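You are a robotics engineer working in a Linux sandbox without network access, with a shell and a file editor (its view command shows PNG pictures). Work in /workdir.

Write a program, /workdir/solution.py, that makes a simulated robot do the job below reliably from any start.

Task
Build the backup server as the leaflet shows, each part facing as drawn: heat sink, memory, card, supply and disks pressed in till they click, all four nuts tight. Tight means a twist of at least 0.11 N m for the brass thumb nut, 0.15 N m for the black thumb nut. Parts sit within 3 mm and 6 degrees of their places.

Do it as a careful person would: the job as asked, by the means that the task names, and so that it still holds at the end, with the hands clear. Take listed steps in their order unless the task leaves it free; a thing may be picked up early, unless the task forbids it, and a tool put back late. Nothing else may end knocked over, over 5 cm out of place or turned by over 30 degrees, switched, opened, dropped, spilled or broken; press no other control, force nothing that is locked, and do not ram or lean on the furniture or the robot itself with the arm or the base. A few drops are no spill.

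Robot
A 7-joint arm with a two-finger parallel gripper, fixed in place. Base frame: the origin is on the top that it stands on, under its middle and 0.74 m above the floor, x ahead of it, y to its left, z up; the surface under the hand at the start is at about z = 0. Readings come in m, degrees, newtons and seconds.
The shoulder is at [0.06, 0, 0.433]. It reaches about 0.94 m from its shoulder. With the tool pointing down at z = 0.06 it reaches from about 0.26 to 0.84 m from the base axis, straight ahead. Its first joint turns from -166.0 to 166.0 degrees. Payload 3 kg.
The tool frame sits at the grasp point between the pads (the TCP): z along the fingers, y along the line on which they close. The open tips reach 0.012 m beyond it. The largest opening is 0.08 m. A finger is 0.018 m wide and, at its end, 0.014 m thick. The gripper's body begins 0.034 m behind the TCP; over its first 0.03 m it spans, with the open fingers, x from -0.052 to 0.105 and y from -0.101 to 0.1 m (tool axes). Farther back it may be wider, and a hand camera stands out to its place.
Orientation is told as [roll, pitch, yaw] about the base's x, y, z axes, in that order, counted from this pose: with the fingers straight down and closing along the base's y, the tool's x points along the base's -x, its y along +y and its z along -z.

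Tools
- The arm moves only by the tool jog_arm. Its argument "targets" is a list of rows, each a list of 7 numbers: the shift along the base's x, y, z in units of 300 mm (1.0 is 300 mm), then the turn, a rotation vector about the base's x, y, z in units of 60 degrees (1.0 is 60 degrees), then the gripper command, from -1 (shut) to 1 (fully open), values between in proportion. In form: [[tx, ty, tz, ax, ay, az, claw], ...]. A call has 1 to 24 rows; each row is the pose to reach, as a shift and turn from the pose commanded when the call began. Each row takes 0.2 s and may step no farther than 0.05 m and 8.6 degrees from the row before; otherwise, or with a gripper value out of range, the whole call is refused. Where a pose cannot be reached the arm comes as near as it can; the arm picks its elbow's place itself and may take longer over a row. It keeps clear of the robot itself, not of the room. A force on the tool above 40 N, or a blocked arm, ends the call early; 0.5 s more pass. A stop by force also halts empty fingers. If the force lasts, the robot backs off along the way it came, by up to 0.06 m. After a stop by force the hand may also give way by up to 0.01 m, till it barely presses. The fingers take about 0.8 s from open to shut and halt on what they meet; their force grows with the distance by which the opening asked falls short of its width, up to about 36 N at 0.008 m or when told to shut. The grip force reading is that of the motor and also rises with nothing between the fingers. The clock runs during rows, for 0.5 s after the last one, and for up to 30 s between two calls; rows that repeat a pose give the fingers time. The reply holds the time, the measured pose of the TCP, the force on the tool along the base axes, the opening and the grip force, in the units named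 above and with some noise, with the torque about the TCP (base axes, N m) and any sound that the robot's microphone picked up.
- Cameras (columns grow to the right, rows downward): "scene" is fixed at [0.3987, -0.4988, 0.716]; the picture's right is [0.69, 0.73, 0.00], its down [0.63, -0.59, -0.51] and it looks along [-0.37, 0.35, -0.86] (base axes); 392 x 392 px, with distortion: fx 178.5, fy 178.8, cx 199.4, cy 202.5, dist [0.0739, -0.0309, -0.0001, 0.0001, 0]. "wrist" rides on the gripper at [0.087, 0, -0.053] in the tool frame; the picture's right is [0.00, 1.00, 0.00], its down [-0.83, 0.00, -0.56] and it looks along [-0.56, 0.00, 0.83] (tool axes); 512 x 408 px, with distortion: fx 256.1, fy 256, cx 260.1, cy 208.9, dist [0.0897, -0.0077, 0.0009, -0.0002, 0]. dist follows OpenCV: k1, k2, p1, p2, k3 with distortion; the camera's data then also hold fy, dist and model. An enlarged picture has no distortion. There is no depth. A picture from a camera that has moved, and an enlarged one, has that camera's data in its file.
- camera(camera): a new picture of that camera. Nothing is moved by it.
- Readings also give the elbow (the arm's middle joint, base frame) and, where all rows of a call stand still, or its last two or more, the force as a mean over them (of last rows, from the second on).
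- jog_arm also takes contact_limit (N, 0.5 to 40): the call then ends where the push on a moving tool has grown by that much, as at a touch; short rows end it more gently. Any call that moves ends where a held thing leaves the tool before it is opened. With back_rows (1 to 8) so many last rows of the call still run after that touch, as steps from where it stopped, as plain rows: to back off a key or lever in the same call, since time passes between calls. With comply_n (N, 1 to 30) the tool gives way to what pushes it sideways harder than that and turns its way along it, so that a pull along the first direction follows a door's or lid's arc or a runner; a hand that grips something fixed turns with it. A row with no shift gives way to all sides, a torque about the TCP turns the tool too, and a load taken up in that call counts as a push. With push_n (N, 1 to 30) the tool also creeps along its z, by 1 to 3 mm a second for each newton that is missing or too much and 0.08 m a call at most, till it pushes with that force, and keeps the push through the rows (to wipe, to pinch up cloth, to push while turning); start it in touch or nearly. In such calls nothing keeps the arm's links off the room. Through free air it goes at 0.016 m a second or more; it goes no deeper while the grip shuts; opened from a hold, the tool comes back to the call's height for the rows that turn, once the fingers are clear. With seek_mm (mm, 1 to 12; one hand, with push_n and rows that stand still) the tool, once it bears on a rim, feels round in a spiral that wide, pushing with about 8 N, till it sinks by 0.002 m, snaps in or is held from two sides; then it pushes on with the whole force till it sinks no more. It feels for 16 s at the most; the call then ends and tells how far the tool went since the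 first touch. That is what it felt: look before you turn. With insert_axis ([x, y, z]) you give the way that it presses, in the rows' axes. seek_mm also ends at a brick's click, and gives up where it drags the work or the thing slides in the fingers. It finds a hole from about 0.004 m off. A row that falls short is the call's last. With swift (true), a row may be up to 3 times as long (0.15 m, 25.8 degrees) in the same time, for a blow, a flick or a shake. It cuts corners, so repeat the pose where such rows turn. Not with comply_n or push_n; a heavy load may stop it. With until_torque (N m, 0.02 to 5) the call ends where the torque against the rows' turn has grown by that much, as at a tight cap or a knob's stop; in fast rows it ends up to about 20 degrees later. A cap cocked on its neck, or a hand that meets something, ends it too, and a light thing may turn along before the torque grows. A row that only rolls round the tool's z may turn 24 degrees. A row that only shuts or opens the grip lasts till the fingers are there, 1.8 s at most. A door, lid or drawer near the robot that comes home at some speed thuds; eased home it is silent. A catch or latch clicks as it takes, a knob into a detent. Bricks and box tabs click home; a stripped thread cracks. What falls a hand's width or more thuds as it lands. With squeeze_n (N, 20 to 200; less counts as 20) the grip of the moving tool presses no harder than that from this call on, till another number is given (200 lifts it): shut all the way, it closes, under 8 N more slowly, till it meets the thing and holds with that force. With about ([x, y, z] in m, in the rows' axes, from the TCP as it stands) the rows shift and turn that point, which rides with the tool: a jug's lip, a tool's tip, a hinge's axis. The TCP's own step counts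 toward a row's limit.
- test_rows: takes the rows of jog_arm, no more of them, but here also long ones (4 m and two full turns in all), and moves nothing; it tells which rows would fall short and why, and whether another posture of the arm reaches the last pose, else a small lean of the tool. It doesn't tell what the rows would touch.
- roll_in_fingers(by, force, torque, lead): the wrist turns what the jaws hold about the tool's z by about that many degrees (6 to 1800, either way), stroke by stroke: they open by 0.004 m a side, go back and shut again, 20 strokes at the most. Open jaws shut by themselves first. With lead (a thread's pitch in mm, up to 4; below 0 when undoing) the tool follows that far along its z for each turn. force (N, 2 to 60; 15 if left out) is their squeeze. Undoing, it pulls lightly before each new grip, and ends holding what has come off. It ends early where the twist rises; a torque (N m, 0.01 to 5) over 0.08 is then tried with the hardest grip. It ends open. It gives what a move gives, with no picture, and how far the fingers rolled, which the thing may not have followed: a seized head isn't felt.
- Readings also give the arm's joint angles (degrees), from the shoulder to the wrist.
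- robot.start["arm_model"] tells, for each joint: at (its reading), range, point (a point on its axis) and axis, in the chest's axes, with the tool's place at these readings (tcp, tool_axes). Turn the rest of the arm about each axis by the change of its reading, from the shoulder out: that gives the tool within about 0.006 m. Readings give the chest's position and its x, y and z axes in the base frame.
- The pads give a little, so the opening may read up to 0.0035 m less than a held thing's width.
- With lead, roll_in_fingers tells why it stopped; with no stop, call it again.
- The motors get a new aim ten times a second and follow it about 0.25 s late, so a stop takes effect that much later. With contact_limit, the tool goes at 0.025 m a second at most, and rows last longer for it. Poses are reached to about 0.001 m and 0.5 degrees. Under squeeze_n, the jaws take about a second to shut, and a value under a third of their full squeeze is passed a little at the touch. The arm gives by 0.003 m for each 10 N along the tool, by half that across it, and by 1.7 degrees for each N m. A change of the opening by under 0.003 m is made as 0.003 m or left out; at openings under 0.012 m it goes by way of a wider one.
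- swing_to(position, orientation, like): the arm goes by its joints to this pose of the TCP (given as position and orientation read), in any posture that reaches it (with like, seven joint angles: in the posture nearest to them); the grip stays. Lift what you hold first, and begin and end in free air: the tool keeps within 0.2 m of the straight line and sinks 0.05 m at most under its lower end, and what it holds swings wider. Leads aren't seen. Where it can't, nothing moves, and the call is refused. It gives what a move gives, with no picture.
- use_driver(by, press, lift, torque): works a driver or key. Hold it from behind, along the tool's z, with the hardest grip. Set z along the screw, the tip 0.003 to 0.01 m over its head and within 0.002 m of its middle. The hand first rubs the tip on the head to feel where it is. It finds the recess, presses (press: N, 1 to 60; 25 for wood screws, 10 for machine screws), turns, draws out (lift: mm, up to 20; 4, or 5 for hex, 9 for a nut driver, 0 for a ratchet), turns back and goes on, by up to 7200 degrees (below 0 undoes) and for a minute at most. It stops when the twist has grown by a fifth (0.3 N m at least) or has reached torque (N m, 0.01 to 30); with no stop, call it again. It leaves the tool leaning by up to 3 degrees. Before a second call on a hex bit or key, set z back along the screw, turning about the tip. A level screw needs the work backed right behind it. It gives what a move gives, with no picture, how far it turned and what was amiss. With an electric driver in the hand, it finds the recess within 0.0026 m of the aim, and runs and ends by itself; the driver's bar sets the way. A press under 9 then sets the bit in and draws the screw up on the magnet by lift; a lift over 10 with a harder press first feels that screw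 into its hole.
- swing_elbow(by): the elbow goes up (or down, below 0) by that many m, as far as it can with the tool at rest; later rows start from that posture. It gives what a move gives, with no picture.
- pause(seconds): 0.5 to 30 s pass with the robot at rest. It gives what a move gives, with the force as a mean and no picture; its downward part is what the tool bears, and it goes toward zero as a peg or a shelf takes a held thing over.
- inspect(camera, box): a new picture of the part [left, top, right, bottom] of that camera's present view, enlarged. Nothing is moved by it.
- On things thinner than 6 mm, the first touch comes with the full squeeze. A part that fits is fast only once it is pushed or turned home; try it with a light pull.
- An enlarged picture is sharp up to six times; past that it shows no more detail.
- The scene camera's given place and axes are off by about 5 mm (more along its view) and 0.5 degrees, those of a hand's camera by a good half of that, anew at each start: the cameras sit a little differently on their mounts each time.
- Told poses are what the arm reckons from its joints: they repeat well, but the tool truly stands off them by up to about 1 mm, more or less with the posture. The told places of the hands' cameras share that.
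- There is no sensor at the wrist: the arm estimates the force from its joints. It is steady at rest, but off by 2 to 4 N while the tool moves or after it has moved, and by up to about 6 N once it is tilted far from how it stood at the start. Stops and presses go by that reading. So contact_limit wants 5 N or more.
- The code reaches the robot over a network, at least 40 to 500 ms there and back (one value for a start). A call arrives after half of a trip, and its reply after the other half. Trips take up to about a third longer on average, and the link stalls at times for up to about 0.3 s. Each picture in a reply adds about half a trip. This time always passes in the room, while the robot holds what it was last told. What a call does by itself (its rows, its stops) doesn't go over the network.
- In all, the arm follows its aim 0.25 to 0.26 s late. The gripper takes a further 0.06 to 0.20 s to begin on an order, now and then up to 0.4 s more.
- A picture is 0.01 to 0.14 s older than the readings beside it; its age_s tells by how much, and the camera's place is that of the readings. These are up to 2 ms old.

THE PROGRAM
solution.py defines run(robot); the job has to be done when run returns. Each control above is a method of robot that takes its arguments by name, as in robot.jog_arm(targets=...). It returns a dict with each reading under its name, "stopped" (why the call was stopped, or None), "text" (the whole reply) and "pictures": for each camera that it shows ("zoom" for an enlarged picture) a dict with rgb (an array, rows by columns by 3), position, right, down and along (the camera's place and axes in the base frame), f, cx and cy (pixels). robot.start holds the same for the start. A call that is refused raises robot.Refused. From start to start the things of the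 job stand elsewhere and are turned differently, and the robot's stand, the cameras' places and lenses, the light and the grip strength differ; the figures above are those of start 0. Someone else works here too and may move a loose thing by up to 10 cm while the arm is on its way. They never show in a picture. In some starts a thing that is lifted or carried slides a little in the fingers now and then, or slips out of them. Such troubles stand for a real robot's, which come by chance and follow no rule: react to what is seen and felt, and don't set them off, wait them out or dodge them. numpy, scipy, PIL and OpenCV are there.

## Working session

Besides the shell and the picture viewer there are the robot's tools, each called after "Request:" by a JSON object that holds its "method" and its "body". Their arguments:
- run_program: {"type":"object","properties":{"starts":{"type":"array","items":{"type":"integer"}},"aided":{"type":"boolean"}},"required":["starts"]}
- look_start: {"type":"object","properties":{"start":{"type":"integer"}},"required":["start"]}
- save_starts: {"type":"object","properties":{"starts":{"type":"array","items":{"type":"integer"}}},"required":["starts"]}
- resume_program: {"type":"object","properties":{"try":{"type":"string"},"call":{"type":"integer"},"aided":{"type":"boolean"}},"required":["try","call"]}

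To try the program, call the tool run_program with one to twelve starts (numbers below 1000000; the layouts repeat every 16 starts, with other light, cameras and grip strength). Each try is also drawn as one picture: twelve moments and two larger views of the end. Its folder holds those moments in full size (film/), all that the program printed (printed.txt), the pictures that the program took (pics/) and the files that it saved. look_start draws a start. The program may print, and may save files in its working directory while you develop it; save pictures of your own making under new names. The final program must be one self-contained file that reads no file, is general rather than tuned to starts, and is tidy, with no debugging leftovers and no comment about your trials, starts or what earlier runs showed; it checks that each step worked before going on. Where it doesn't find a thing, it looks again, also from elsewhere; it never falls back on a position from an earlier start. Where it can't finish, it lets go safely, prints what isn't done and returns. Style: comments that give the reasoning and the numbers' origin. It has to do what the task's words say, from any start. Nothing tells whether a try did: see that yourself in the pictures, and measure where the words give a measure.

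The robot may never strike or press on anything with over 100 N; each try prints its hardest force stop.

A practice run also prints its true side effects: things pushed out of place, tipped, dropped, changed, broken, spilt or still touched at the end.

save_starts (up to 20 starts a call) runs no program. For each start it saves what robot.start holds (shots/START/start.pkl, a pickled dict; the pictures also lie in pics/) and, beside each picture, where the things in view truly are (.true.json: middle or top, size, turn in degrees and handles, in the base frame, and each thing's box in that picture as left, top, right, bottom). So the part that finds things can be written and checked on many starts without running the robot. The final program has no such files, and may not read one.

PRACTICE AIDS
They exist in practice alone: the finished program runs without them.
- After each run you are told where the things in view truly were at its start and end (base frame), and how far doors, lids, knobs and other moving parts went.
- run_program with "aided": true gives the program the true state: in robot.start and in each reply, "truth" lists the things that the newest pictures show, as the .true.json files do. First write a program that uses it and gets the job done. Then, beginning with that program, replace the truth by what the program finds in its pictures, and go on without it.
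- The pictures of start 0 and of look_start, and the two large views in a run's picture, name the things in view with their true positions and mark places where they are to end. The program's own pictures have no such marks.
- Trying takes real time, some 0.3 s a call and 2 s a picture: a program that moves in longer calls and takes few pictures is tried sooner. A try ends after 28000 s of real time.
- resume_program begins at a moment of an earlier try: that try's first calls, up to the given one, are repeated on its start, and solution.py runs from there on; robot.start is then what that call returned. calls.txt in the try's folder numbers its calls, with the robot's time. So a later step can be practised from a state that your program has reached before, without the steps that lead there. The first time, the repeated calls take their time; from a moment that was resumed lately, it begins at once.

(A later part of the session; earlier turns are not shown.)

```bash
cd /workdir; cat src/60_building.py src/70_main.py; cat dev/debug.py dev/full.py dev/mk.sh dev/l.sh dev/tr.sh
```

```text
# ---------------------------------------------------------------------------------------------------------------------
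# Building, in the leaflet's order
# ---------------------------------------------------------------------------------------------------------------------

PITCH = {BRASS_NUT: 0.8 * MM, BLACK_NUT: 1 * MM}  # M5 and M6
TIGHT = {BRASS_NUT: 0.11, BLACK_NUT: 0.15}  # N m, from the task
TORQUE_DOUBT = 0.16  # N m; the arm's estimate wanders by up to this much


class Step:
    """A part's seat in the frame of its base. `entry` is how far above that it first meets a rim or stud, and `slack`
    how far above it a light push leaves it (mm)."""

    def __init__(self, kind, base, place, height, entry, slack=0, clicks=False):
        self.kind, self.base, self.seat = kind, base, at(*place, height)
        self.entry, self.slack, self.clicks = entry * MM, slack * MM, clicks
        self.thing, self.done = None, False


def leaflet_steps():
    return ([Step(BOARD, CHASSIS, BOARD_PLACE, STANDOFF, 15)]
            + [Step(BRASS_NUT, BOARD, hole, BOARD_TOP, 12, 5) for hole in HOLES]
            + [Step(PROCESSOR, BOARD, SOCKET, BOARD_TOP, 12, 2.5)]  # the fingertips come to rest on the socket's rim
            + [Step(HEAT_SINK, BOARD, SOCKET, BOARD_TOP + 6, 6, 2, True)]
            + [Step(MEMORY, BOARD, slot, BOARD_TOP, 7, 8, True) for slot in MEMORY_SLOTS]
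            + [Step(CARD, BOARD, CARD_SLOT, BOARD_TOP, 7, 7, True), Step(SUPPLY, CHASSIS, SUPPLY_PLACE, FLOOR, 14, 2, True)]
            + [Step(FAN, CHASSIS, place, FLOOR, 24) for place in FAN_PLACES]
            + [Step(DISKS[colour], CHASSIS, bay, FLOOR, 55, 3, True) for colour, bay in zip(DISK_ORDER, BAYS)]
            + [Step(BAR, CHASSIS, (POSTS[0][0], 0), SHOULDER_OF_POST, 22.3)]
            + [Step(BLACK_NUT, CHASSIS, post, SHOULDER_OF_POST + 10.2, 12.1, 6.2) for post in POSTS])


class Builder(Handler):
    base_is_lost = False

    def base(self, step):
        return next(thing for thing in self.scene.things if thing.kind is step.base)

    def seat(self, step):
        return self.base(step).pose @ step.seat

    def look_at_base(self, step):
        """Measures the chassis or the board round a seat, and moves all that is built so far along with it."""
        base, scene = self.base(step), self.scene
        view = scene.close_up(self.seat(step).t[None], 0.045 + step.kind.shape.radius)
        near, far = (fit(base.kind.shape, base.pose, [view], (shift, shift, 0.7, 0.2, 0.2, shift / 3), Pose(step.seat.t))
                     for shift in (1.5, 5))
        pose, sureness = far if far[1] > near[1] + 0.05 else near
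        LOG("  base", view.name, near[1], far[1], ((pose @ step.seat).t - self.seat(step).t) / MM, turn_between(base.pose.R, pose.R))
        if sureness < 0.33:
            self.base_is_lost = True
            raise Hindered("the " + base.kind.name + " is not seen where it was")
        scene.move_build(pose @ base.pose.inv)

    def press(self, step):
        """Pushes the held part in, ever harder, till it clicks and stays so when the fingers open."""
        arm = self.arm
        # Even a part that has clicked by itself gets a push, for any pull before the fingers open may undo the catch.
        for push in (12, 20, 28, 30, 30):
            arm.run_rows([arm.aim] * 6, push_n=push, insert_axis=[0, 0, -1])
            LOG("  pushed", push, (self.held_pose().t - self.seat(step).t) / MM, arm.force, arm.heard)
            self.check_load()
            if arm.has_clicked:
                arm.set_opening(self.grip.opening(RELEASE))
                if arm.has_clicked:
                    return True
                arm.set_opening(0)
        return False

    def insert(self, step, facing, again):
        """Lines the held part up over its seat and puts it in; returns whether it went home."""
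        arm, taken = self.arm, self.taken
        if not self.look_at_load(again):
            raise Hindered("the " + step.kind.name + " is not seen in the fingers")
        self.look_at_base(step)
        goal = self.seat(step) @ facing
        if taken is not self.taken and self.ease_with_load([goal], step.entry)[0] < 0:
            raise Hindered("the " + step.kind.name + " has slid in the fingers")
        arm.settle((goal @ self.grip.tool).shifted((step.entry + 0.004) * Z), self.grip.tool.inv.t)
        arm.heard = ""
        short, allowed = self.lower(goal, 0.002), step.slack + (0.003 if step.clicks else 0.002)
        if not arm.has_clicked and (short > allowed or again and step.clicks):
            short = self.feel_in(goal)
        return short < allowed and (not step.clicks or self.press(step))

    def put_in(self, step):
        arm, scene, kind = self.arm, self.scene, step.kind
        goals = alike(kind, self.seat(step))
        if self.held:
            ease, goal = self.ease_with_load(goals, step.entry)
            if ease < 0.25:  # as good as that is a pose that has failed twice
                self.put_back()
        if not self.held:
            if kind in scene.missing():
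                scene.find_again(kind)
            if not scene.loose(kind):
                raise Trouble("the " + kind.name + " is not to be found")
            # A part that lies at the seat or has fallen over may be in the way of the others, so it goes first.
            choices = sorted(scene.loose(kind), key=lambda thing: (norm(thing.pose.t - goals[0].t) > 0.05,
                                                                   thing.attempts // 2, -round(thing.pose.tilt / 10)))
            choices[0].attempts += 1
            goal = self.fetch(choices[0], goals, step.entry)
        thing, facing, tool = self.held, self.seat(step).inv @ goal, goal @ self.grip.tool
        hover = tool.shifted((step.entry + HOVER) * Z)
        self.come_over(hover, tool)
        for again in (False, True, True):
            if self.insert(step, facing, again):
                break
            arm.go(arm.aim.shifted((hover.t - arm.aim.t) * Z), step=0.005)
        else:
            raise Hindered("the " + kind.name + " does not go in")
        self.release()
        thing.pose = (self.seat(step) @ facing).shifted(step.slack * Z * (kind in PITCH))
        if step.clicks and not arm.has_clicked:
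            raise Trouble("the " + kind.name + " came loose again")
        self.confirm(step, thing)
        self.rise()

    def confirm(self, step, thing):
        """Looks whether a part that was just let go sits in its place; if not, it counts as loose again."""
        scene = self.scene
        for again in (False, True):
            if again:
                scene.go_look(thing.middle, 0.25, 25)
                self.look_at_base(step)
            view = scene.close_up(thing.pose @ step.kind.shape.corners, 0.012)
            pose, sureness = scene.measure(step.kind, thing.pose, [view], (1.2, 1.2, 0.5, 0.5, 0.5, 2))
            LOG("  seated", view.name, sureness, (thing.pose.inv @ pose).t / MM, turn_between(thing.pose.R, pose.R))
            if sureness > 0.4 and norm(pose.t - thing.pose.t) < 0.003:
                break
        else:
            raise Trouble("the " + step.kind.name + " does not sit right")
        thing.pose, thing.fitted, step.thing = pose, True, thing

    def stroke_room(self, nut, grip, clearance):
        """How far (degrees) the hand can turn a nut back and forth from a grip, up to 60 each way."""
        angles = np.arange(0, 61, 2)
        free = []
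        for side in SIDES:
            things, body = clearance.gaps(*stack([nut @ at(0, 0, 0, side * angle) @ grip.tool for angle in angles]))
            free.append(np.argmin(np.r_[(things > 0.0015) & (body > 0.002), False]) - 1)
        return 2 * min(free)

    def turning_grip(self, nut, way, clearance):
        """The grip that allows the longest strokes on a nut with some way to go down, and half their length."""
        best, choice, down = -math.inf, None, nut.pose.shifted(-way * Z)
        for grip in self.grips[nut.kind]:
            if 5 - grip.cost / 2 < best:
                break
            room = self.stroke_room(down, grip, clearance) if grip.tool.R[2, 2] < -0.6 else 0
            tool = nut.pose @ grip.tool
            cost = grip.cost / 2 + norm(turn_between(self.arm.aim.R, tool.R)) / 900

            def merit(ease):
                return 3 * math.log(room, 60) + ease - cost

            ease = self.ease(tool, clearance) if room >= 8 and merit(2) > best else -1
            while room >= 8 and ease > 0 and merit(ease) > best:
                tools = [tool] + [down @ at(0, 0, 0, side * room) @ grip.tool for side in (1, 0, -1)]
                if clearance.joint_room(tools) > 3 and self.is_reached(tools, tool @ BACK, self.travelling(None, None, clearance.opening)):
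                    best, choice = merit(ease), (grip, room)
                    break
                room *= 0.7
        if not choice:
            raise Trouble("no room to turn the " + nut.kind.name)
        LOG("turning", best, "cost", choice[0].cost, "lean", round(math.degrees(math.asin(0.999999 * choice[0].tool.R[2, 0]))), "yaw", round(Pose(R=nut.pose.R @ choice[0].tool.R @ DOWN).yaw), "room", choice[1])
        return choice

    def way_to_go(self, step):
        """Measures a nut on its stud; returns how far it is above its seat."""
        nut = step.thing
        self.look_at_base(step)
        view = self.scene.close_up(nut.pose @ nut.kind.shape.corners, 0.012)
        pose, sureness = self.scene.measure(nut.kind, nut.pose, [view], (0.8, 0.8, 2, 0.05, 0.05, 0.05))
        LOG("  nut", view.name, sureness, (pose.t - self.seat(step).t) / MM)
        if sureness < 0.35:
            raise Hindered("the " + nut.kind.name + " is not seen on its stud")
        nut.pose = pose
        return max((pose.t - self.seat(step).t)[2], 0)

    def strokes(self, nut, grip, room, way):
        """Takes a nut and gives it a series of strokes; yields how far each went and whether it ended by torque."""
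        arm, opening = self.arm, self.arm.opening

        def tool(angle, height=0.0):
            return nut.pose @ Pose(height * Z, rot(2, angle)) @ grip.tool

        def arc(first, last, height=0.0):
            return [tool(angle, height) for angle in np.linspace(first, last, 2 + int(abs(last - first) / 8.4))]

        arm.settle(tool(0) @ Pose(-0.015 * Z))
        angle = 0
        try:
            if arm.follow([tool(0).shifted(arm.aim.t - arm.pose.t)], step=0.004, contact_limit=TOUCH):
                raise Hindered("the fingers met something beside the " + nut.kind.name)
            for _ in range(16):  # then it is time to look again, for the chassis may creep
                back = [arm.aim] + arc(angle, room) + [tool(room)] * 2  # open, turn back, wait, shut
                stopped = arm.run_rows(back, [opening] * (len(back) - 1) + [0])
                angle = -turn_between(arm.pose.R, tool(0).R)[2]
                if stopped:  # letting go of a nut under strain can jolt the arm
                    arm.set_opening(opening)
                    continue
                if abs(arm.width - grip.width) > 0.004:
                    raise Hindered("the fingers did not close on the " + nut.kind.name)
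                before = arm.pose
                stopped = arm.run_rows(arc(room, -room, -0.0005)[1:], until_torque=TIGHT[nut.kind] + TORQUE_DOUBT)
                stroke, by_torque = -turn_between(before.R, arm.pose.R)[2], "torque" in (stopped or "")
                LOG("   ", 0, round(stroke), arm.reply["wrist_torque"][2], arm.force, arm.width / MM, stopped and stopped[:60])
                sunk = min(stroke / 360 * PITCH[nut.kind], way)
                angle, way, nut.pose = angle - stroke, way - sunk, nut.pose.shifted(-sunk * Z)
                if stopped and not by_torque and stroke < room:
                    raise Hindered("the arm stopped in a stroke: " + stopped)
                yield stroke, by_torque
        finally:
            arm.set_opening(opening)
            arm.run_rows(arc(angle, 0))
            self.back_off()

    def tighten(self, step):
        """Runs a nut down stroke by stroke, till it resists with well over the twist that is asked."""
        nut, opening = step.thing, self.grips[step.kind][0].opening(7 * MM)
        way = max((nut.pose.t - self.seat(step).t)[2], 0)
        nut.pose = Pose(nut.pose.t, rot(2, nut.pose.yaw))
        grip, room = self.turning_grip(nut, way, Clearance(self.scene.obstacles(nut), opening))
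        tools = [nut.pose @ Pose(height * Z, rot(2, angle)) @ grip.tool
                 for height, angle in ((0, 0), (0, room), (0, -room), (-way, -room), (-way, room))]
        self.arm.set_opening(opening)
        self.come_over(tools[0] @ BACK, *tools)
        # The work ends after three stops by torque, or two turns beyond the reckoned way: then the pads have been
        # slipping on a seated nut, which takes 0.25 N m or more at the full squeeze.
        left, stops = way / PITCH[nut.kind] * 360 + 720, []
        while left > 0 and sum(stops[-5:]) < 3:
            count = len(stops)
            with contextlib.closing(self.strokes(nut, grip, room, self.way_to_go(step))) as series:
                for stroke, by_torque in series:
                    left -= stroke
                    stops.append(by_torque)
                    if left <= 0 or sum(stops[-5:]) >= 3:
                        break
            if len(stops) == count:
                raise Hindered("the hand cannot turn about the " + nut.kind.name)
        # A height shows best from the side.
        if self.way_to_go(step) > 0.001 and not (self.scene.go_look(nut.middle, 0.24, 35) and self.way_to_go(step) < 0.0015):
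            raise Trouble("the " + nut.kind.name + " is not down on its seat yet")
        self.rise()

    def recover(self):
        """Gets the hand clear after trouble, and takes in what has changed."""
        if self.has_dropped():
            self.held.pose = self.held_pose()
            self.scene.lose(self.held)
            self.held = None
        self.rise()
        if self.base_is_lost:
            if self.held:
                self.put_back()
            self.scene.move_build(self.scene.find_chassis()[0] @ self.scene.chassis.pose.inv)
            self.base_is_lost = False

    def give_up(self):
        """Puts down what the hand holds and gets it clear."""
        try:
            self.recover()
            if self.held:
                self.put_back()
        except (Trouble, self.arm.robot.Refused) as trouble:
            print("The hand may not be clear:", trouble)

    def do(self, step):
        for attempt in range(10):
            try:
                if attempt:
                    self.recover()
                if not step.thing:
                    self.put_in(step)
                if step.kind in PITCH:
                    self.tighten(step)
                step.done = True
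                return
            except (Trouble, self.arm.robot.Refused) as trouble:
                print(f"{step.kind.name}: {trouble}")
                LOG("TROUBLE", _calls[0], trouble)
                if isinstance(trouble, Hindered) and self.intent and not self.has_dropped():
                    self.failures.append(self.intent)
        raise Trouble("gave up on the " + step.kind.name)


def review(scene, steps):
    """Looks over the finished server; returns the steps whose parts are seen to be out of place."""
    wrong = []
    for x in (-80, 70):
        scene.go_look(scene.chassis.pose @ (np.array([x, 0, 50]) * MM), 0.27)
        for step in steps:
            thing = step.thing
            if abs((scene.chassis.pose.inv @ thing.middle)[0] / MM - x) > 75 or thing.kind is PROCESSOR:
                continue
            view = scene.close_up(thing.pose @ thing.kind.shape.corners, 0.012)
            if view.cover(thing.kind.shape, thing.pose) > 0.3:
                pose, sureness = scene.measure(thing.kind, thing.pose, [view], (1.5, 1.5, 1, 1, 1, 2))
                LOG("  review", thing.kind.name, view.name, sureness, (pose.t - thing.pose.t) / MM)
                if sureness < 0.25 or norm(pose.t - thing.pose.t) > 0.0045:
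                    wrong.append(step)
    return wrong


def run(robot):
    scene = Scene(Arm(robot))
    builder, steps, doubtful = Builder(scene), leaflet_steps(), []
    try:
        scene.set_up()
        scene.survey(KINDS)
        for step in steps:
            builder.do(step)
        doubtful = review(scene, steps)
    except (Trouble, robot.Refused) as trouble:
        print("Stopped:", trouble)
        builder.give_up()
    left = [step.kind.name for step in steps if not step.done]
    print("Not done: " + ", ".join(left) if left else "The server is built.")
    if doubtful:
        print("Not seen in place at the end: " + ", ".join(step.kind.name for step in doubtful))


import pickle, time, base64, zlib, re
np.set_printoptions(suppress=True, linewidth=220, precision=2)
_log = open("log.txt", "a")
def LOG(*a):
    print(*[("%.2f" % x if isinstance(x, float) else x) for x in a], file=_log, flush=True)
_shots = [0]; _calls = [0]
_shoot = Scene.shoot
def _shoot_saved(self, box):
    view = _shoot(self, box); _shots[0] += 1
    state = dict(rgb=cv2.imencode(".png", view.rgb)[1], told=(view.told.t, view.told.R), f=view.f, centre=view.centre, mount=(self.mount.t, self.mount.R), white=self.white,
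                 tool=(self.arm.pose.t, self.arm.pose.R), width=self.arm.width, things=[(t.kind.name, t.pose.t, t.pose.R) for t in self.things])
    view.name = "v%03d" % _shots[0]
    pickle.dump(state, open(view.name + ".pkl", "wb"))
    return view
Scene.shoot = _shoot_saved
_trace = open("trace.txt", "a")
class Counted:
    def __init__(self, robot):
        self._robot = robot; self.start = robot.start; self.Refused = robot.Refused
    def __getattr__(self, name):
        def call(**k):
            _calls[0] += 1
            short = {a: b for a, b in k.items() if a not in ("targets", "position", "orientation", "like", "camera")}
            try:
                r = getattr(self._robot, name)(**k)
            except self._robot.Refused as e:
                _calls[0] -= 1; print("--", name, {a: np.round(b, 3).tolist() for a, b in k.items() if a != "targets"}, "REFUSED", e, file=_trace, flush=True); raise
            text = [l for l in r["text"].split("\n") if l and not re.match(r"(time_s|position|orientation|ft_force|wrist_torque|width|grasp_force|joint angles|elbow|chest)", l)]
            if name == "inspect": print(_calls[0], "v%03d" % (_shots[0] + 1), file=_trace, flush=True)
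            elif "position" in r: print(_calls[0], name, len(k.get("targets", [])), short, "t", r["time_s"], np.array(r["position"]) * 1000, r["orientation"], "F", r["ft_force"], "T", r["wrist_torque"], "w", r["width"], r["grasp_force"], ("q %s" % np.round(r["joint angles"]).astype(int)), "|", " / ".join(text).replace("joints allow a turn about the tool's z of", "roll"), file=_trace, flush=True)
            else: print(_calls[0], name, " / ".join(text)[:300], file=_trace, flush=True)
            return r
        return call
_KIND = {k.name: k for k in KINDS + [CHASSIS, LEAFLET]}
def checkpoint(scene, name, builder=None):
    P = lambda p: (p.t.tolist(), p.R.tolist())
    arm = scene.arm
    state = dict(calls=_calls[0], shots=_shots[0], mount=P(scene.mount), white=list(map(float, scene.white)), camera=P(scene.camera), aim=P(arm.aim), opening=arm.opening,
                 lens={k: (np.array(v).tolist() if k != "rgb" else v.shape) for k, v in scene.lens.items() if k in ("rgb", "f", "cx", "cy", "dist")},
                 things=[(t.kind.name, P(t.pose), t.fitted) for t in scene.things], leaflet=P(scene.leaflet.pose),
                 bench=builder and builder.bench and P(builder.bench), steps=builder and [scene.things.index(s.thing) for s in builder.steps if s.thing])
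    open("cp_%s.txt" % name, "w").write(repr(state)); LOG("== checkpoint", name, _calls[0], "cpu", time.process_time(), "t", arm.reply["time_s"], "MB", __import__("resource").getrusage(0).ru_maxrss // 1024)
def restore(robot, state):
    _calls[0], _shots[0] = state["calls"], state["shots"]
    if "position" not in robot.start: robot.start = robot.pause(seconds=0.5)
    arm = Arm(robot); arm.opening = state["opening"]; arm.aim = Pose(*state["aim"])
    scene = Scene.__new__(Scene); scene.arm = arm; scene.lens = dict(state["lens"]); scene.lens["rgb"] = np.zeros(state["lens"]["rgb"], np.uint8)
    scene.camera, scene.mount, scene.white = Pose(*state["camera"]), Pose(*state["mount"]), np.array(state["white"])
    scene.things, scene.sketches, scene.last_seen = [], {}, None
    for name, pose, fitted in state["things"]:
        scene.things.append(Thing(_KIND[name], Pose(*pose))); scene.things[-1].fitted = fitted
    scene.chassis = scene.things[0]; scene.leaflet = Thing(LEAFLET, Pose(*state["leaflet"]))
    return scene
STOP = 99
_run, _do, _steps = run, Builder.do, leaflet_steps()
leaflet_steps = lambda: _steps
def _do_saved(self, step):
    self.steps = _steps; i = _steps.index(step)
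    if step.done: return
    if i >= STOP: raise Trouble("STOP")
    if i == 0 and not STATE: checkpoint(self.scene, "s", self)
    if STATE and self.bench is None and STATE.get("bench"): self.bench = Pose(*STATE["bench"])
    _do(self, step); checkpoint(self.scene, str(i), self)
Builder.do = _do_saved
def run(robot):
    global Scene
    robot = Counted(robot)
    if STATE:
        scene = restore(robot, STATE); survey = scene.survey
        for step, i in zip(_steps, STATE.get("steps") or []): step.thing, step.done = scene.things[i], True
        scene.set_up = lambda: None
        scene.survey = lambda *a: setattr(scene, "survey", survey)
        Scene = lambda arm: scene
    _run(robot)
#!/bin/bash
# usage: mk.sh program.py [run folder] [checkpoint] ; builds a development solution.py
cd /workdir; cat src/*.py dev/debug.py > solution.py
if [ -n "$2" ]; then echo "STATE = $(cat runs/$2/cp_$3.txt)" >> solution.py; grep -o "'calls': [0-9]*" runs/$2/cp_$3.txt; else echo "STATE = None" >> solution.py; fi
cat $1 >> solution.py; (cd /tmp; python3 /workdir/solution.py) && echo built
#!/bin/bash
# shows log and trace of a run (default: newest); b = brief log
cd /workdir; r=${2:-$(ls runs | tail -1)}; echo $r
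case $1 in l) cut -c1-200 runs/$r/log.txt;; t) cut -c1-400 runs/$r/trace.txt;;
b) sed -n '/== checkpoint s/,$p;' runs/$r/log.txt | grep -v "^    " | sed 's/np.float64//g' | cut -c1-190;; esac
#!/bin/bash
# tr.sh run first last : compact trace
awk -v a=$2 -v b=$3 '{if ($1 ~ /^[0-9]+$/) n=$1; if (n>=a && n<=b) print}' /workdir/runs/$1/trace.txt | sed -E 's/ T \[[^]]*\]//; s/roll: [^/]*\/?//; s/mean force: [^/]*\/?//; s/stops so far: [0-9]+, the hardest at [0-9]+ N//; s/; the commanded pose is now the measured one//; s/ \{\}//; s/ +/ /g; s/\(the readings are from after the stop\)//; s/the force on the tool changed by as much as was asked/touch/; s/another posture of the arm reaches the last pose/other/' | grep -v "every row is in reach" | cut -c1-${4:-200}
```

```bash
cd /workdir; nproc; free -g | head -2; df -h /workdir | tail -1; du -sh runs; cp -r src src_036; dev/mk.sh dev/full.py
```

```text
2
               total        used        free      shared  buff/cache   available
Mem:               3           0           3           0           0           3
/dev/vda        252G  3.4G   78G   5% /
2.0G	runs
built
```

Request:
{"method": "run_program", "body": {"starts": [0,1,2,4,7,8,9,13]}}

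```text
start 0: the program ran to its end; ended at 2199 s after 1186 calls; force stops 1, the hardest at 45 N; side effects: none; picture: runs/036_start0/film.png
truly, at the start (base frame, m): server chassis middle [0.313, -0.047, 0.065], turned -90.0 degrees; mainboard middle [0.366, 0.332, 0.02], turned -91.0 degrees; processor middle [0.212, 0.365, 0.019], turned -91.0 degrees; cooling fan middle [0.275, -0.255, 0.033], turned -90.0 degrees; cooling fan middle [0.275, -0.31, 0.033], turned -90.0 degrees; clamp bar middle [0.325, -0.468, 0.013], turned -90.0 degrees; heat sink middle [0.211, 0.295, 0.024], turned -91.0 degrees; network card middle [0.294, 0.194, 0.031], turned -91.0 degrees; power supply middle [0.187, -0.298, 0.028], turned -90.0 degrees; hard disk middle [0.391, -0.275, 0.068], turned -90.0 degrees; hard disk middle [0.345, -0.275, 0.068], turned -90.0 degrees; hard disk middle [0.437, -0.275, 0.068], turned -90.0 degrees; hard disk middle [0.437, -0.38, 0.068], turned -90.0 degrees; hard disk middle [0.391, -0.38, 0.068], turned -90.0 degrees; hard disk middle [0.345, -0.38, 0.068], turned -90.0 degrees; black thumb nut middle [0.243, -0.359, 0.017], turned -136.0 degrees
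truly, at the end (base frame, m): server chassis middle [0.314, -0.051, 0.065], turned -90.0 degrees; mainboard middle [0.279, 0.032, 0.027], turned -90.0 degrees; cooling fan middle [0.365, -0.063, 0.033], turned -89.0 degrees; cooling fan middle [0.265, -0.063, 0.033], turned -90.0 degrees; clamp bar middle [0.316, -0.127, 0.114], turned -90.0 degrees; brass thumb nut middle [0.23, 0.084, 0.029], turned -158.0 degrees; brass thumb nut middle [0.324, -0.022, 0.029], turned -88.0 degrees; heat sink middle [0.249, 0.0, 0.04], turned -90.0 degrees; memory module middle [0.33, 0.047, 0.033], turned -91.0 degrees; memory module middle [0.307, 0.047, 0.033], turned -90.0 degrees; network card middle [0.275, 0.084, 0.041], turned -90.0 degrees; power supply middle [0.388, 0.034, 0.028], turned -90.0 degrees; hard disk middle [0.38, -0.151, 0.068], turned -90.0 degrees; hard disk middle [0.276, -0.151, 0.068], turned -89.0 degrees; hard disk middle [0.302, -0.151, 0.068], turned -90.0 degrees; hard disk middle [0.328, -0.151, 0.068], turned -90.0 degrees
The server is built.

start 1: the program ran to its end; ended at 2171 s after 1256 calls; force stops 1, the hardest at 40 N; side effects: none; picture: runs/036_start1/film.png
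truly, at the start (base frame, m): server chassis middle [0.32, -0.035, 0.065], turned -87.0 degrees; mainboard middle [0.365, 0.335, 0.02], turned -90.0 degrees; cooling fan middle [0.275, -0.255, 0.033], turned -90.0 degrees; cooling fan middle [0.275, -0.31, 0.033], turned -90.0 degrees; clamp bar middle [0.325, -0.468, 0.013], turned -90.0 degrees; brass thumb nut middle [0.111, 0.333, 0.009], turned -69.0 degrees; memory module middle [0.41, 0.195, 0.023], turned -90.0 degrees; memory module middle [0.36, 0.195, 0.023], turned -90.0 degrees; power supply middle [0.187, -0.298, 0.028], turned -90.0 degrees; hard disk middle [0.391, -0.275, 0.068], turned -90.0 degrees; hard disk middle [0.345, -0.275, 0.068], turned -90.0 degrees; hard disk middle [0.437, -0.275, 0.068], turned -90.0 degrees; hard disk middle [0.437, -0.38, 0.068], turned -90.0 degrees; hard disk middle [0.391, -0.38, 0.068], turned -90.0 degrees; hard disk middle [0.345, -0.38, 0.068], turned -90.0 degrees; black thumb nut middle [0.246, -0.429, 0.017], turned -148.0 degrees
truly, at the end (base frame, m): server chassis middle [0.32, -0.035, 0.065], turned -87.0 degrees; mainboard middle [0.283, 0.046, 0.027], turned -87.0 degrees; cooling fan middle [0.371, -0.044, 0.033], turned -87.0 degrees; cooling fan middle [0.271, -0.049, 0.033], turned -87.0 degrees; clamp bar middle [0.325, -0.111, 0.114], turned -87.0 degrees; brass thumb nut middle [0.329, -0.005, 0.029], turned -112.0 degrees; brass thumb nut middle [0.23, 0.096, 0.029], turned -43.0 degrees; heat sink middle [0.254, 0.013, 0.04], turned -87.0 degrees; memory module middle [0.333, 0.064, 0.033], turned -88.0 degrees; memory module middle [0.31, 0.063, 0.033], turned -87.0 degrees; network card middle [0.276, 0.098, 0.041], turned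 -87.0 degrees; power supply middle [0.39, 0.054, 0.028], turned -87.0 degrees; hard disk middle [0.391, -0.131, 0.068], turned -87.0 degrees; hard disk middle [0.287, -0.136, 0.068], turned -87.0 degrees; hard disk middle [0.313, -0.135, 0.068], turned -87.0 degrees; hard disk middle [0.339, -0.134, 0.068], turned -87.0 degrees
black thumb nut: the black thumb nut is no longer where it was
black thumb nut: the fingers met something beside the black thumb nut
black thumb nut: the fingers met something beside the black thumb nut
The server is built.

start 2: the program ran to its end; ended at 2693 s after 3654 calls; force stops 0; side effects: none; picture: runs/036_start2/film.png
truly, at the start (base frame, m): server chassis middle [0.319, 0.002, 0.065], turned -93.0 degrees; mainboard middle [0.365, 0.385, 0.02], turned -90.0 degrees; processor middle [0.21, 0.415, 0.019], turned -90.0 degrees; cooling fan middle [0.275, -0.205, 0.033], turned -90.0 degrees; cooling fan middle [0.275, -0.26, 0.033], turned -90.0 degrees; clamp bar middle [0.396, -0.408, 0.013], turned -101.0 degrees; brass thumb nut middle [0.104, 0.244, 0.009], turned -39.0 degrees; brass thumb nut middle [0.205, 0.23, 0.019], turned -90.0 degrees; heat sink middle [0.21, 0.345, 0.024], turned -90.0 degrees; memory module middle [0.41, 0.245, 0.023], turned -90.0 degrees; memory module middle [0.36, 0.245, 0.023], turned -90.0 degrees; network card middle [0.295, 0.245, 0.031], turned -90.0 degrees; power supply middle [0.187, -0.248, 0.028], turned -90.0 degrees; hard disk middle [0.391, -0.225, 0.068], turned -90.0 degrees; hard disk middle [0.345, -0.225, 0.068], turned -90.0 degrees; hard disk middle [0.437, -0.225, 0.068], turned -90.0 degrees
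truly, at the end (base frame, m): server chassis middle [0.319, 0.002, 0.065], turned -92.0 degrees; mainboard middle [0.289, 0.086, 0.027], turned -92.0 degrees; processor middle [0.21, 0.415, 0.019], turned -90.0 degrees; cooling fan middle [0.275, -0.205, 0.033], turned -90.0 degrees; cooling fan middle [0.275, -0.26, 0.033], turned -90.0 degrees; clamp bar middle [0.396, -0.408, 0.013], turned -101.0 degrees; brass thumb nut middle [0.1, 0.238, 0.009], turned -7.0 degrees; brass thumb nut middle [0.241, 0.141, 0.029], turned -159.0 degrees; heat sink middle [0.21, 0.345, 0.024], turned -90.0 degrees; memory module middle [0.41, 0.245, 0.023], turned -90.0 degrees; memory module middle [0.36, 0.245, 0.023], turned -90.0 degrees; network card middle [0.295, 0.245, 0.031], turned -90.0 degrees; power supply middle [0.187, -0.248, 0.028], turned -90.0 degrees; hard disk middle [0.391, -0.225, 0.068], turned -90.0 degrees; hard disk middle [0.437, -0.225, 0.068], turned -90.0 degrees; hard disk middle [0.437, -0.33, 0.068], turned -90.0 degrees
brass thumb nut: the fingers did not close on the brass thumb nut
brass thumb nut: the brass thumb nut is no longer where it was
brass thumb nut: the brass thumb nut is not to be found
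brass thumb nut: the brass thumb nut is not to be found
brass thumb nut: the brass thumb nut is not to be found
brass thumb nut: the brass thumb nut is not to be found
brass thumb nut: the brass thumb nut is not to be found
brass thumb nut: no grip suits the brass thumb nut
brass thumb nut: no grip suits the brass thumb nut
brass thumb nut: no grip suits the brass thumb nut
brass thumb nut: no grip suits the brass thumb nut
brass thumb nut: no grip suits the brass thumb nut
Stopped: gave up on the brass thumb nut
Not done: brass thumb nut, processor, heat sink, memory module, memory module, card, power supply, fan, fan, blue disk, orange disk, blue disk, blue disk, orange disk, blue disk, clamp bar, black thumb nut, black thumb nut

start 4: the program ran to its end; ended at 1554 s after 1164 calls; force stops 0; side effects: none; picture: runs/036_start4/film.png
truly, at the start (base frame, m): server chassis middle [0.276, 0.01, 0.065], turned -90.0 degrees; mainboard middle [0.315, 0.385, 0.02], turned -90.0 degrees; processor middle [0.16, 0.415, 0.019], turned -90.0 degrees; cooling fan middle [0.225, -0.205, 0.033], turned -90.0 degrees; cooling fan middle [0.245, -0.345, 0.033], turned -64.0 degrees; clamp bar middle [0.275, -0.418, 0.013], turned -90.0 degrees; brass thumb nut middle [0.155, 0.28, 0.019], turned -90.0 degrees; brass thumb nut middle [0.155, 0.23, 0.019], turned -90.0 degrees; heat sink middle [0.052, 0.283, 0.016], turned 89.0 degrees; memory module middle [0.36, 0.245, 0.023], turned -90.0 degrees; memory module middle [0.31, 0.245, 0.023], turned -90.0 degrees; network card middle [0.245, 0.245, 0.031], turned -90.0 degrees; power supply middle [0.137, -0.248, 0.028], turned -90.0 degrees; hard disk middle [0.341, -0.225, 0.068], turned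 -90.0 degrees; hard disk middle [0.295, -0.225, 0.068], turned -90.0 degrees; hard disk middle [0.387, -0.225, 0.068], turned -90.0 degrees
truly, at the end (base frame, m): server chassis middle [0.277, 0.009, 0.065], turned -90.0 degrees; mainboard middle [0.245, 0.091, 0.027], turned -90.0 degrees; processor middle [0.262, 0.11, 0.033], turned -90.0 degrees; cooling fan middle [0.225, -0.205, 0.033], turned -90.0 degrees; cooling fan middle [0.245, -0.345, 0.033], turned -64.0 degrees; clamp bar middle [0.275, -0.418, 0.013], turned -90.0 degrees; brass thumb nut middle [0.288, 0.038, 0.029], turned -112.0 degrees; brass thumb nut middle [0.195, 0.144, 0.029], turned -138.0 degrees; heat sink middle [0.052, 0.283, 0.016], turned 89.0 degrees; memory module middle [0.36, 0.245, 0.023], turned -90.0 degrees; memory module middle [0.31, 0.245, 0.023], turned -90.0 degrees; network card middle [0.245, 0.245, 0.031], turned -90.0 degrees; power supply middle [0.137, -0.248, 0.028], turned -90.0 degrees; hard disk middle [0.341, -0.225, 0.068], turned -90.0 degrees; hard disk middle [0.295, -0.225, 0.068], turned -90.0 degrees; hard disk middle [0.387, -0.225, 0.068], turned -90.0 degrees
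brass thumb nut: the part slipped out of the fingers
processor: the part slipped out of the fingers
processor: the fingers did not close on the processor
processor: the processor is no longer where it was
processor: the fingers did not close on the processor
processor: the fingers did not close on the processor
processor: the fingers did not close on the processor
processor: the fingers did not close on the processor
processor: the fingers did not close on the processor
processor: the fingers did not close on the processor
processor: no grip suits the processor
Stopped: gave up on the processor
Not done: processor, heat sink, memory module, memory module, card, power supply, fan, fan, blue disk, orange disk, blue disk, blue disk, orange disk, blue disk, clamp bar, black thumb nut, black thumb nut

start 7: the program ran to its end; ended at 1493 s after 902 calls; force stops 0; side effects: none; picture: runs/036_start7/film.png
truly, at the start (base frame, m): server chassis middle [0.276, 0.013, 0.065], turned -91.0 degrees; mainboard middle [0.315, 0.385, 0.02], turned -90.0 degrees; processor middle [0.16, 0.415, 0.019], turned -90.0 degrees; cooling fan middle [0.225, -0.205, 0.033], turned -90.0 degrees; cooling fan middle [0.263, -0.351, 0.033], turned 13.0 degrees; clamp bar middle [0.275, -0.418, 0.013], turned -90.0 degrees; brass thumb nut middle [0.089, 0.408, 0.012], turned -67.0 degrees; brass thumb nut middle [0.155, 0.23, 0.019], turned -90.0 degrees; heat sink middle [0.16, 0.345, 0.024], turned -90.0 degrees; memory module middle [0.36, 0.245, 0.023], turned -90.0 degrees; memory module middle [0.31, 0.245, 0.023], turned -90.0 degrees; network card middle [0.245, 0.245, 0.031], turned -90.0 degrees; power supply middle [0.06, -0.343, 0.026], turned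 -12.0 degrees; hard disk middle [0.341, -0.225, 0.068], turned -90.0 degrees; hard disk middle [0.295, -0.225, 0.068], turned -90.0 degrees; hard disk middle [0.387, -0.225, 0.068], turned -90.0 degrees
truly, at the end (base frame, m): server chassis middle [0.277, 0.011, 0.065], turned -91.0 degrees; mainboard middle [0.244, 0.093, 0.027], turned -91.0 degrees; processor middle [0.282, 0.218, 0.011], turned -164.0 degrees; cooling fan middle [0.225, -0.205, 0.033], turned -90.0 degrees; cooling fan middle [0.263, -0.351, 0.033], turned 13.0 degrees; clamp bar middle [0.275, -0.418, 0.013], turned -90.0 degrees; brass thumb nut middle [0.196, 0.148, 0.029], turned -92.0 degrees; brass thumb nut middle [0.288, 0.04, 0.029], turned -111.0 degrees; heat sink middle [0.16, 0.345, 0.024], turned -90.0 degrees; memory module middle [0.36, 0.245, 0.023], turned -90.0 degrees; memory module middle [0.31, 0.245, 0.023], turned -90.0 degrees; network card middle [0.244, 0.253, 0.029], turned -90.0 degrees; power supply middle [0.06, -0.343, 0.026], turned -12.0 degrees; hard disk middle [0.341, -0.225, 0.068], turned -90.0 degrees; hard disk middle [0.295, -0.225, 0.068], turned -90.0 degrees; hard disk middle [0.387, -0.225, 0.068], turned -90.0 degrees
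brass thumb nut: the brass thumb nut is no longer where it was
processor: the part slipped out of the fingers
processor: found no clear way to [ 0.109 -0.268  0.097]
processor: found no clear way to [ 0.109 -0.268  0.097]
processor: found no clear way to [ 0.109 -0.268  0.097]
processor: found no clear way to [ 0.109 -0.268  0.097]
processor: found no clear way to [ 0.109 -0.268  0.097]
processor: found no clear way to [ 0.109 -0.268  0.097]
processor: found no clear way to [ 0.109 -0.268  0.097]
processor: found no clear way to [ 0.109 -0.268  0.097]
processor: found no clear way to [ 0.109 -0.268  0.097]
Stopped: gave up on the processor
Not done: processor, heat sink, memory module, memory module, card, power supply, fan, fan, blue disk, orange disk, blue disk, blue disk, orange disk, blue disk, clamp bar, black thumb nut, black thumb nut

start 8: the program ran to its end; ended at 2590 s after 1457 calls; force stops 2, the hardest at 52 N; side effects: none; picture: runs/036_start8/film.png
truly, at the start (base frame, m): server chassis middle [0.349, -0.105, 0.065], turned -135.0 degrees; mainboard middle [0.636, 0.12, 0.02], turned -135.0 degrees; processor middle [0.548, 0.251, 0.019], turned -135.0 degrees; cooling fan middle [0.156, -0.233, 0.033], turned -135.0 degrees; cooling fan middle [0.072, -0.33, 0.033], turned -170.0 degrees; clamp bar middle [0.04, -0.419, 0.013], turned -135.0 degrees; heat sink middle [0.498, 0.202, 0.024], turned -135.0 degrees; memory module middle [0.569, -0.01, 0.023], turned -135.0 degrees; memory module middle [0.534, 0.025, 0.023], turned -135.0 degrees; network card middle [0.488, 0.071, 0.031], turned -135.0 degrees; power supply middle [0.063, -0.202, 0.028], turned -135.0 degrees; hard disk middle [0.224, -0.329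, 0.068], turned -135.0 degrees; hard disk middle [0.191, -0.297, 0.068], turned -135.0 degrees; hard disk middle [0.256, -0.362, 0.068], turned -135.0 degrees; hard disk middle [0.182, -0.436, 0.068], turned -135.0 degrees; hard disk middle [0.149, -0.404, 0.068], turned -135.0 degrees
truly, at the end (base frame, m): server chassis middle [0.35, -0.106, 0.065], turned -135.0 degrees; mainboard middle [0.384, -0.024, 0.027], turned -135.0 degrees; cooling fan middle [0.377, -0.152, 0.033], turned -135.0 degrees; cooling fan middle [0.307, -0.08, 0.033], turned 45.0 degrees; clamp bar middle [0.297, -0.161, 0.114], turned -135.0 degrees; brass thumb nut middle [0.378, -0.093, 0.029], turned 168.0 degrees; brass thumb nut middle [0.387, 0.048, 0.029], turned 48.0 degrees; heat sink middle [0.34, -0.025, 0.04], turned -136.0 degrees; memory module middle [0.415, -0.033, 0.033], turned -135.0 degrees; memory module middle [0.431, -0.049, 0.033], turned -135.0 degrees; network card middle [0.418, 0.015, 0.041], turned -135.0 degrees; power supply middle [0.463, -0.099, 0.028], turned -135.0 degrees; hard disk middle [0.326, -0.224, 0.068], turned -135.0 degrees; hard disk middle [0.253, -0.15, 0.068], turned -135.0 degrees; hard disk middle [0.234, -0.132, 0.068], turned -135.0 degrees; hard disk middle [0.271, -0.169, 0.068], turned -135.0 degrees
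fan: the fan has slid in the fingers
blue disk: the part slipped out of the fingers
The server is built.

start 9: the program ran to its end; ended at 2467 s after 1371 calls; force stops 1, the hardest at 46 N; side effects: none; picture: runs/036_start9/film.png
truly, at the start (base frame, m): server chassis middle [0.263, -0.053, 0.065], turned -89.0 degrees; mainboard middle [0.315, 0.335, 0.02], turned -90.0 degrees; cooling fan middle [0.236, -0.391, 0.033], turned -137.0 degrees; cooling fan middle [0.225, -0.31, 0.033], turned -90.0 degrees; clamp bar middle [0.275, -0.468, 0.013], turned -90.0 degrees; brass thumb nut middle [0.052, 0.321, 0.009], turned -16.0 degrees; memory module middle [0.36, 0.195, 0.023], turned -90.0 degrees; memory module middle [0.31, 0.195, 0.023], turned -90.0 degrees; network card middle [0.245, 0.195, 0.031], turned -90.0 degrees; power supply middle [0.137, -0.298, 0.028], turned -90.0 degrees; hard disk middle [0.341, -0.275, 0.068], turned -90.0 degrees; hard disk middle [0.295, -0.275, 0.068], turned -90.0 degrees; hard disk middle [0.387, -0.275, 0.068], turned -90.0 degrees; hard disk middle [0.387, -0.38, 0.068], turned -90.0 degrees; hard disk middle [0.341, -0.38, 0.068], turned -90.0 degrees; hard disk middle [0.295, -0.38, 0.068], turned -90.0 degrees
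truly, at the end (base frame, m): server chassis middle [0.263, -0.053, 0.065], turned -89.0 degrees; mainboard middle [0.229, 0.028, 0.027], turned -89.0 degrees; cooling fan middle [0.214, -0.066, 0.033], turned -89.0 degrees; cooling fan middle [0.314, -0.065, 0.033], turned -89.0 degrees; clamp bar middle [0.275, -0.468, 0.013], turned -90.0 degrees; brass thumb nut middle [0.178, 0.081, 0.029], turned -115.0 degrees; heat sink middle [0.199, -0.004, 0.04], turned -89.0 degrees; memory module middle [0.257, 0.045, 0.033], turned -89.0 degrees; memory module middle [0.28, 0.045, 0.033], turned -89.0 degrees; network card middle [0.224, 0.08, 0.041], turned -89.0 degrees; power supply middle [0.336, 0.033, 0.028], turned -89.0 degrees; hard disk middle [0.278, -0.153, 0.068], turned -89.0 degrees; hard disk middle [0.226, -0.153, 0.068], turned -89.0 degrees; hard disk middle [0.194, -0.257, 0.024], turned -15.0 degrees; hard disk middle [0.252, -0.153, 0.068], turned -89.0 degrees; hard disk middle [0.304, -0.153, 0.068], turned -90.0 degrees
heat sink: the heat sink does not go in
heat sink: found no clear way to [ 0.206 -0.005  0.072]
blue disk: the part slipped out of the fingers
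blue disk: no grip suits the blue disk
blue disk: no grip suits the blue disk
blue disk: no grip suits the blue disk
blue disk: no grip suits the blue disk
blue disk: no grip suits the blue disk
blue disk: no grip suits the blue disk
blue disk: no grip suits the blue disk
blue disk: no grip suits the blue disk
blue disk: no grip suits the blue disk
Stopped: gave up on the blue disk
Not done: blue disk, clamp bar, black thumb nut, black thumb nut

start 13: the program ran to its end; ended at 3013 s after 1804 calls; force stops 0; side effects: none; picture: runs/036_start13/film.png
truly, at the start (base frame, m): server chassis middle [0.271, -0.001, 0.065], turned -87.0 degrees; mainboard middle [0.315, 0.391, 0.02], turned -91.0 degrees; processor middle [0.16, 0.425, 0.019], turned -91.0 degrees; cooling fan middle [0.225, -0.205, 0.033], turned -90.0 degrees; cooling fan middle [0.263, -0.312, 0.033], turned 177.0 degrees; clamp bar middle [0.275, -0.418, 0.013], turned -90.0 degrees; brass thumb nut middle [0.04, 0.312, 0.009], turned -70.0 degrees; brass thumb nut middle [0.151, 0.241, 0.019], turned -91.0 degrees; heat sink middle [0.159, 0.355, 0.024], turned -91.0 degrees; memory module middle [0.356, 0.25, 0.023], turned -91.0 degrees; memory module middle [0.306, 0.252, 0.023], turned -91.0 degrees; network card middle [0.241, 0.253, 0.031], turned -91.0 degrees; power supply middle [0.137, -0.248, 0.028], turned -90.0 degrees; hard disk middle [0.341, -0.225, 0.068], turned -90.0 degrees; hard disk middle [0.295, -0.225, 0.068], turned -90.0 degrees; hard disk middle [0.387, -0.225, 0.068], turned -90.0 degrees
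truly, at the end (base frame, m): server chassis middle [0.272, -0.001, 0.065], turned -87.0 degrees; mainboard middle [0.236, 0.079, 0.026], turned -88.0 degrees; cooling fan middle [0.325, -0.01, 0.033], turned -87.0 degrees; cooling fan middle [0.224, -0.015, 0.033], turned 92.0 degrees; clamp bar middle [0.278, -0.077, 0.114], turned -88.0 degrees; brass thumb nut middle [0.183, 0.13, 0.029], turned 112.0 degrees; brass thumb nut middle [0.281, 0.029, 0.029], turned -141.0 degrees; heat sink middle [0.207, 0.046, 0.04], turned -88.0 degrees; memory module middle [0.263, 0.096, 0.033], turned -87.0 degrees; memory module middle [0.286, 0.097, 0.033], turned -88.0 degrees; network card middle [0.23, 0.131, 0.041], turned -88.0 degrees; power supply middle [0.343, 0.087, 0.028], turned -88.0 degrees; hard disk middle [0.343, -0.098, 0.068], turned -87.0 degrees; hard disk middle [0.239, -0.102, 0.068], turned -87.0 degrees; hard disk middle [0.291, -0.1, 0.068], turned -88.0 degrees; hard disk middle [0.265, -0.101, 0.068], turned -88.0 degrees
mainboard: the mainboard is no longer where it was
black thumb nut: the black thumb nut is not seen the same way twice
black thumb nut: the black thumb nut is not seen the same way twice
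The server is built.
```

```bash
cd /workdir; dev/l.sh b 036_start2 | sed -n 1,90p | cut -c1-170
```

```text
036_start2
== checkpoint s 106 cpu 35.45 t 85.70 MB 255
choose mainboard 5.92 cost 0.00 width 22.00 lean 0 yaw 87 4
  examine v061 mainboard [0.66, 0.66, 0.35, 0.65, 0.33, 0.65, 0.23, 0.23, 0.19, 0.21, 0.14, 0.22] [364.4  384.36   8.18] -90 0.00
pick mainboard off plan [-0.05  0.09  0.18] [ 0.02 -0.01  0.03]
  gripped 21.70 [ 0.2   0.44 -0.18]
  load v062 0.58 [-0.19 -0.43  0.07] [0.14 0.11 0.02]
  base v063 0.73 0.79 [-0.18  0.49  0.08] [-0.09  0.01 -0.06]
  lowered [ 0.26 -0.16  0.08] [ 1.8 -1.2  1.5]
  seated v064 0.66 [0.25 0.3  0.07] [0.31 0.01 0.2 ]
== checkpoint 0 133 cpu 52.67 t 136.30 MB 294
choose brass thumb nut 1.31 cost 3.84 width 24.82 lean 43 yaw 81 4802
  examine v065 brass thumb nut [0.7, 0.7, 0.71, 0.37, 0.71, 0.37] [110.52 251.37   8.73] -129 90.00
pick brass thumb nut off plan [-0.17 -0.53  0.06] [ 0.01 -0.01  0.02]
  gripped 10.90 [ 0.15 -0.    1.07]
TROUBLE 149 the fingers did not close on the brass thumb nut
choose brass thumb nut 1.11 cost 3.84 width 26.87 lean 34 yaw 96 4802
  examine v066 brass thumb nut [0.07, 0.07, 0.06, 0.06, 0.06, 0.05] [109.93 250.55   8.72] 54 90.00
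swing [ 35.  14.  48. 150. -18.  61.   5.] 6
  examine v067 brass thumb nut [0.0, 0.0, 0.0, 0.0, 0.0, 0.0] [110.53 251.36   8.75] 74 90.00
swing [ -23.  -11.   68.  162. -153.  -25.   62.] 6
  examine v068 brass thumb nut [0.35, 0.09, 0.08, 0.08, 0.11, 0.08] [102.07 248.09   5.48] 106 89.30
TROUBLE 191 the brass thumb nut is no longer where it was
  examine v073 brass thumb nut [0.57, 0.28, 0.26, 0.24, 0.26, 0.24] [ 99.   215.17   4.38] 82 83.80
  v073 brass thumb nut 0.47 [100. 226.   6.] -97 84 True
  examine v074 brass thumb nut [0.25, 0.25, 0.19, 0.17, 0.22, 0.17] [100.37 232.64  -0.02] 0 0.00
  v074 brass thumb nut 0.22 [ 95. 235.   8.] 0 1 True
swing [ 73. -14.   5. 167.   7.  51.   5.] 6
  examine v075 brass thumb nut [0.37, 0.43, 0.3, 0.24, 0.3, 0.3] [ 98.53 214.78   6.57] -98 87.10
  v075 brass thumb nut 0.43 [100. 226.   6.] -97 84 True
swing [ 125.    7.  -42.  157. -153.  -20. -119.] 6
  examine v080 brass thumb nut [0.7, 0.69, 0.67, 0.4, 0.67, 0.38] [100.64 247.73   8.71] -95 90.00
  v080 brass thumb nut 0.67 [ 99. 237.   9.] 84 90 True
  examine v081 brass thumb nut [0.27, 0.27, 0.19, 0.21, 0.23, 0.23] [101.93 240.24   0.01] 0 0.00
  v081 brass thumb nut 0.23 [104. 243.  32.] 0 3 True
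  examine v082 brass thumb nut [0.4, 0.38, 0.28, 0.1, 0.28, 0.27] [ 81.88 235.15   8.78] 170 90.00
  v082 brass thumb nut 0.28 [ 98. 233.  10.] 165 98 True
  examine v083 brass thumb nut [0.68, 0.43, 0.68, 0.37, 0.67, 0.38] [100.64 247.71   8.72] -96 90.00
  v083 brass thumb nut 0.68 [ 99. 237.   9.] 84 90 True
swing [ 72.  10.  -1. 138.   4.  66.   4.] 6
  examine v084 brass thumb nut [0.0, 0.0, 0.0, 0.0, 0.0, 0.0] [100.66 247.72   8.75] -101 90.00
  v084 brass thumb nut 0.00 [ 99. 237.   9.] 84 90 True
swing [ -26.  -19.   82.  162. -144.  -26.   66.] 6
  examine v085 brass thumb nut [0.76, 0.76, 0.71, 0.42, 0.71, 0.43] [100.44 248.19   8.55] 83 90.00
  v085 brass thumb nut 0.46 [ 99. 237.   9.] 83 90 True
swing [ 69.  -7.  10. 169.   9.  39.   4.] 6
  examine v086 brass thumb nut [0.0, 0.0, 0.0, 0.0, 0.0, 0.0] [100.65 247.7    8.75] -93 90.00
  v086 brass thumb nut 0.00 [ 99. 237.   9.] 84 90 True
swing [ -25.  -19.   81.  162. -145.  -26.   66.] 6
  examine v087 brass thumb nut [0.75, 0.75, 0.7, 0.45, 0.7, 0.45] [100.08 247.85   8.59] 82 90.00
  v087 brass thumb nut 0.45 [ 99. 237.   9.] 83 90 True
swing [-31.  28.  95. 167. -38.  47.  37.] 6
swing [ 57.  -9.   0. 160. 161. -28.  95.] 6
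  examine v100 brass thumb nut [0.28, 0.27, 0.25, 0.26, 0.22, 0.25, 0.26, 0.22] [ 487.53 -420.83    8.  ] 2 0.00
  v100 brass thumb nut 0.17 [ 485. -417.   29.] 0 1 True
  examine v109 brass thumb nut [0.68, 0.67, 0.67, 0.45, 0.67, 0.45] [100.58 247.84   8.73] -95 90.00
  v109 brass thumb nut 0.67 [ 99. 237.   9.] 84 90 True
  examine v110 brass thumb nut [0.67, 0.65, 0.67, 0.44, 0.67, 0.43] [100.55 247.86   8.72] -94 90.00
  v110 brass thumb nut 0.67 [ 99. 237.   9.] 84 90 True
  examine v111 brass thumb nut [0.25, 0.2, 0.18, 0.2, 0.21, 0.2] [107.76 229.66   8.74] -23 90.00
  v111 brass thumb nut 0.21 [ 99. 233.  11.] 155 83 True
  examine v112 brass thumb nut [0.25, 0.23, 0.2, 0.2, 0.18, 0.22] [105.8  238.98   7.98] 1 0.00
  v112 brass thumb nut 0.22 [108. 241.  26.] 0 2 True
swing [ 19.  16.  46. 129.  -7.  74.  13.] 6
  examine v113 brass thumb nut [0.0, 0.0, 0.0, 0.0, 0.0, 0.0] [100.59 247.83   8.75] -93 90.00
  v113 brass thumb nut 0.00 [ 99. 237.   9.] 84 90 True
swing [ -26.  -18.   82.  161. -147.  -26.   68.] 6
  examine v114 brass thumb nut [0.73, 0.75, 0.72, 0.45, 0.72, 0.45] [100.47 248.14   8.61] 84 90.00
  v114 brass thumb nut 0.47 [ 99. 237.   9.] 83 90 True
swing [-30.  28.  95. 167. -38.  47.  37.] 6
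  examine v115 brass thumb nut [0.0, 0.0, 0.0, 0.0, 0.0, 0.0] [100.57 247.85   8.75] -92 90.00
  v115 brass thumb nut 0.00 [ 99. 237.   9.] 84 90 True
swing [ -26.  -19.   82.  162. -145.  -26.   66.] 6
  examine v116 brass thumb nut [0.71, 0.72, 0.69, 0.45, 0.69, 0.45] [100.4  248.33   8.61] 83 90.00
  v116 brass thumb nut 0.45 [ 99. 237.   9.] 83 90 True
  examine v121 brass thumb nut [0.39, 0.39, 0.32, 0.32, 0.32, 0.32] [398.93 630.36   8.76] -178 90.00
  v121 brass thumb nut 0.29 [410. 627.  17.] 1 86 True
  examine v122 brass thumb nut [0.38, 0.37, 0.32, 0.31, 0.32, 0.31] [398.93 630.4    8.76] -178 90.00
  v122 brass thumb nut 0.28 [410. 622.  25.] 0 85 True
  examine v127 brass thumb nut [0.72, 0.69, 0.18, 0.62, 0.4, 0.49, 0.2, 0.63, 0.39, 0.51] [204.23 229.78   8.17] -1 0.00
  v127 brass thumb nut 0.63 [204. 230.  19.] -1 0 False
  examine v136 brass thumb nut [0.24, 0.24, 0.0, 0.0, 0.44, 0.0, 0.0, 0.22] [ 181.64 -220.44   58.93] 90 90.00
  v136 brass thumb nut 0.42 [ 181. -209.   56.] 80 89 True
  examine v137 brass thumb nut [0.37, 0.36, 0.43, 0.43, 0.36, 0.45, 0.4, 0.36] [ 298.6  -391.05    8.5 ] 168 90.00
  v137 brass thumb nut 0.19 [ 309. -393.    8.] -11 90 False
  examine v138 brass thumb nut [0.23, 0.22, 0.23, 0.19, 0.23, 0.19] [ 305.83 -388.95    0.01] 0 0.00
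  v138 brass thumb nut 0.23 [ 308. -377.   27.] -1 3 True
swing [-110.   27.   76.  134.  -24.   78.   18.] 6
  examine v139 brass thumb nut [0.44, 0.45, 0.0, 0.0, 0.18, 0.0, 0.0, 0.18] [ 184.66 -220.3    51.26] -89 94.80
  v139 brass thumb nut 0.42 [ 181. -209.   56.] 80 89 True
```

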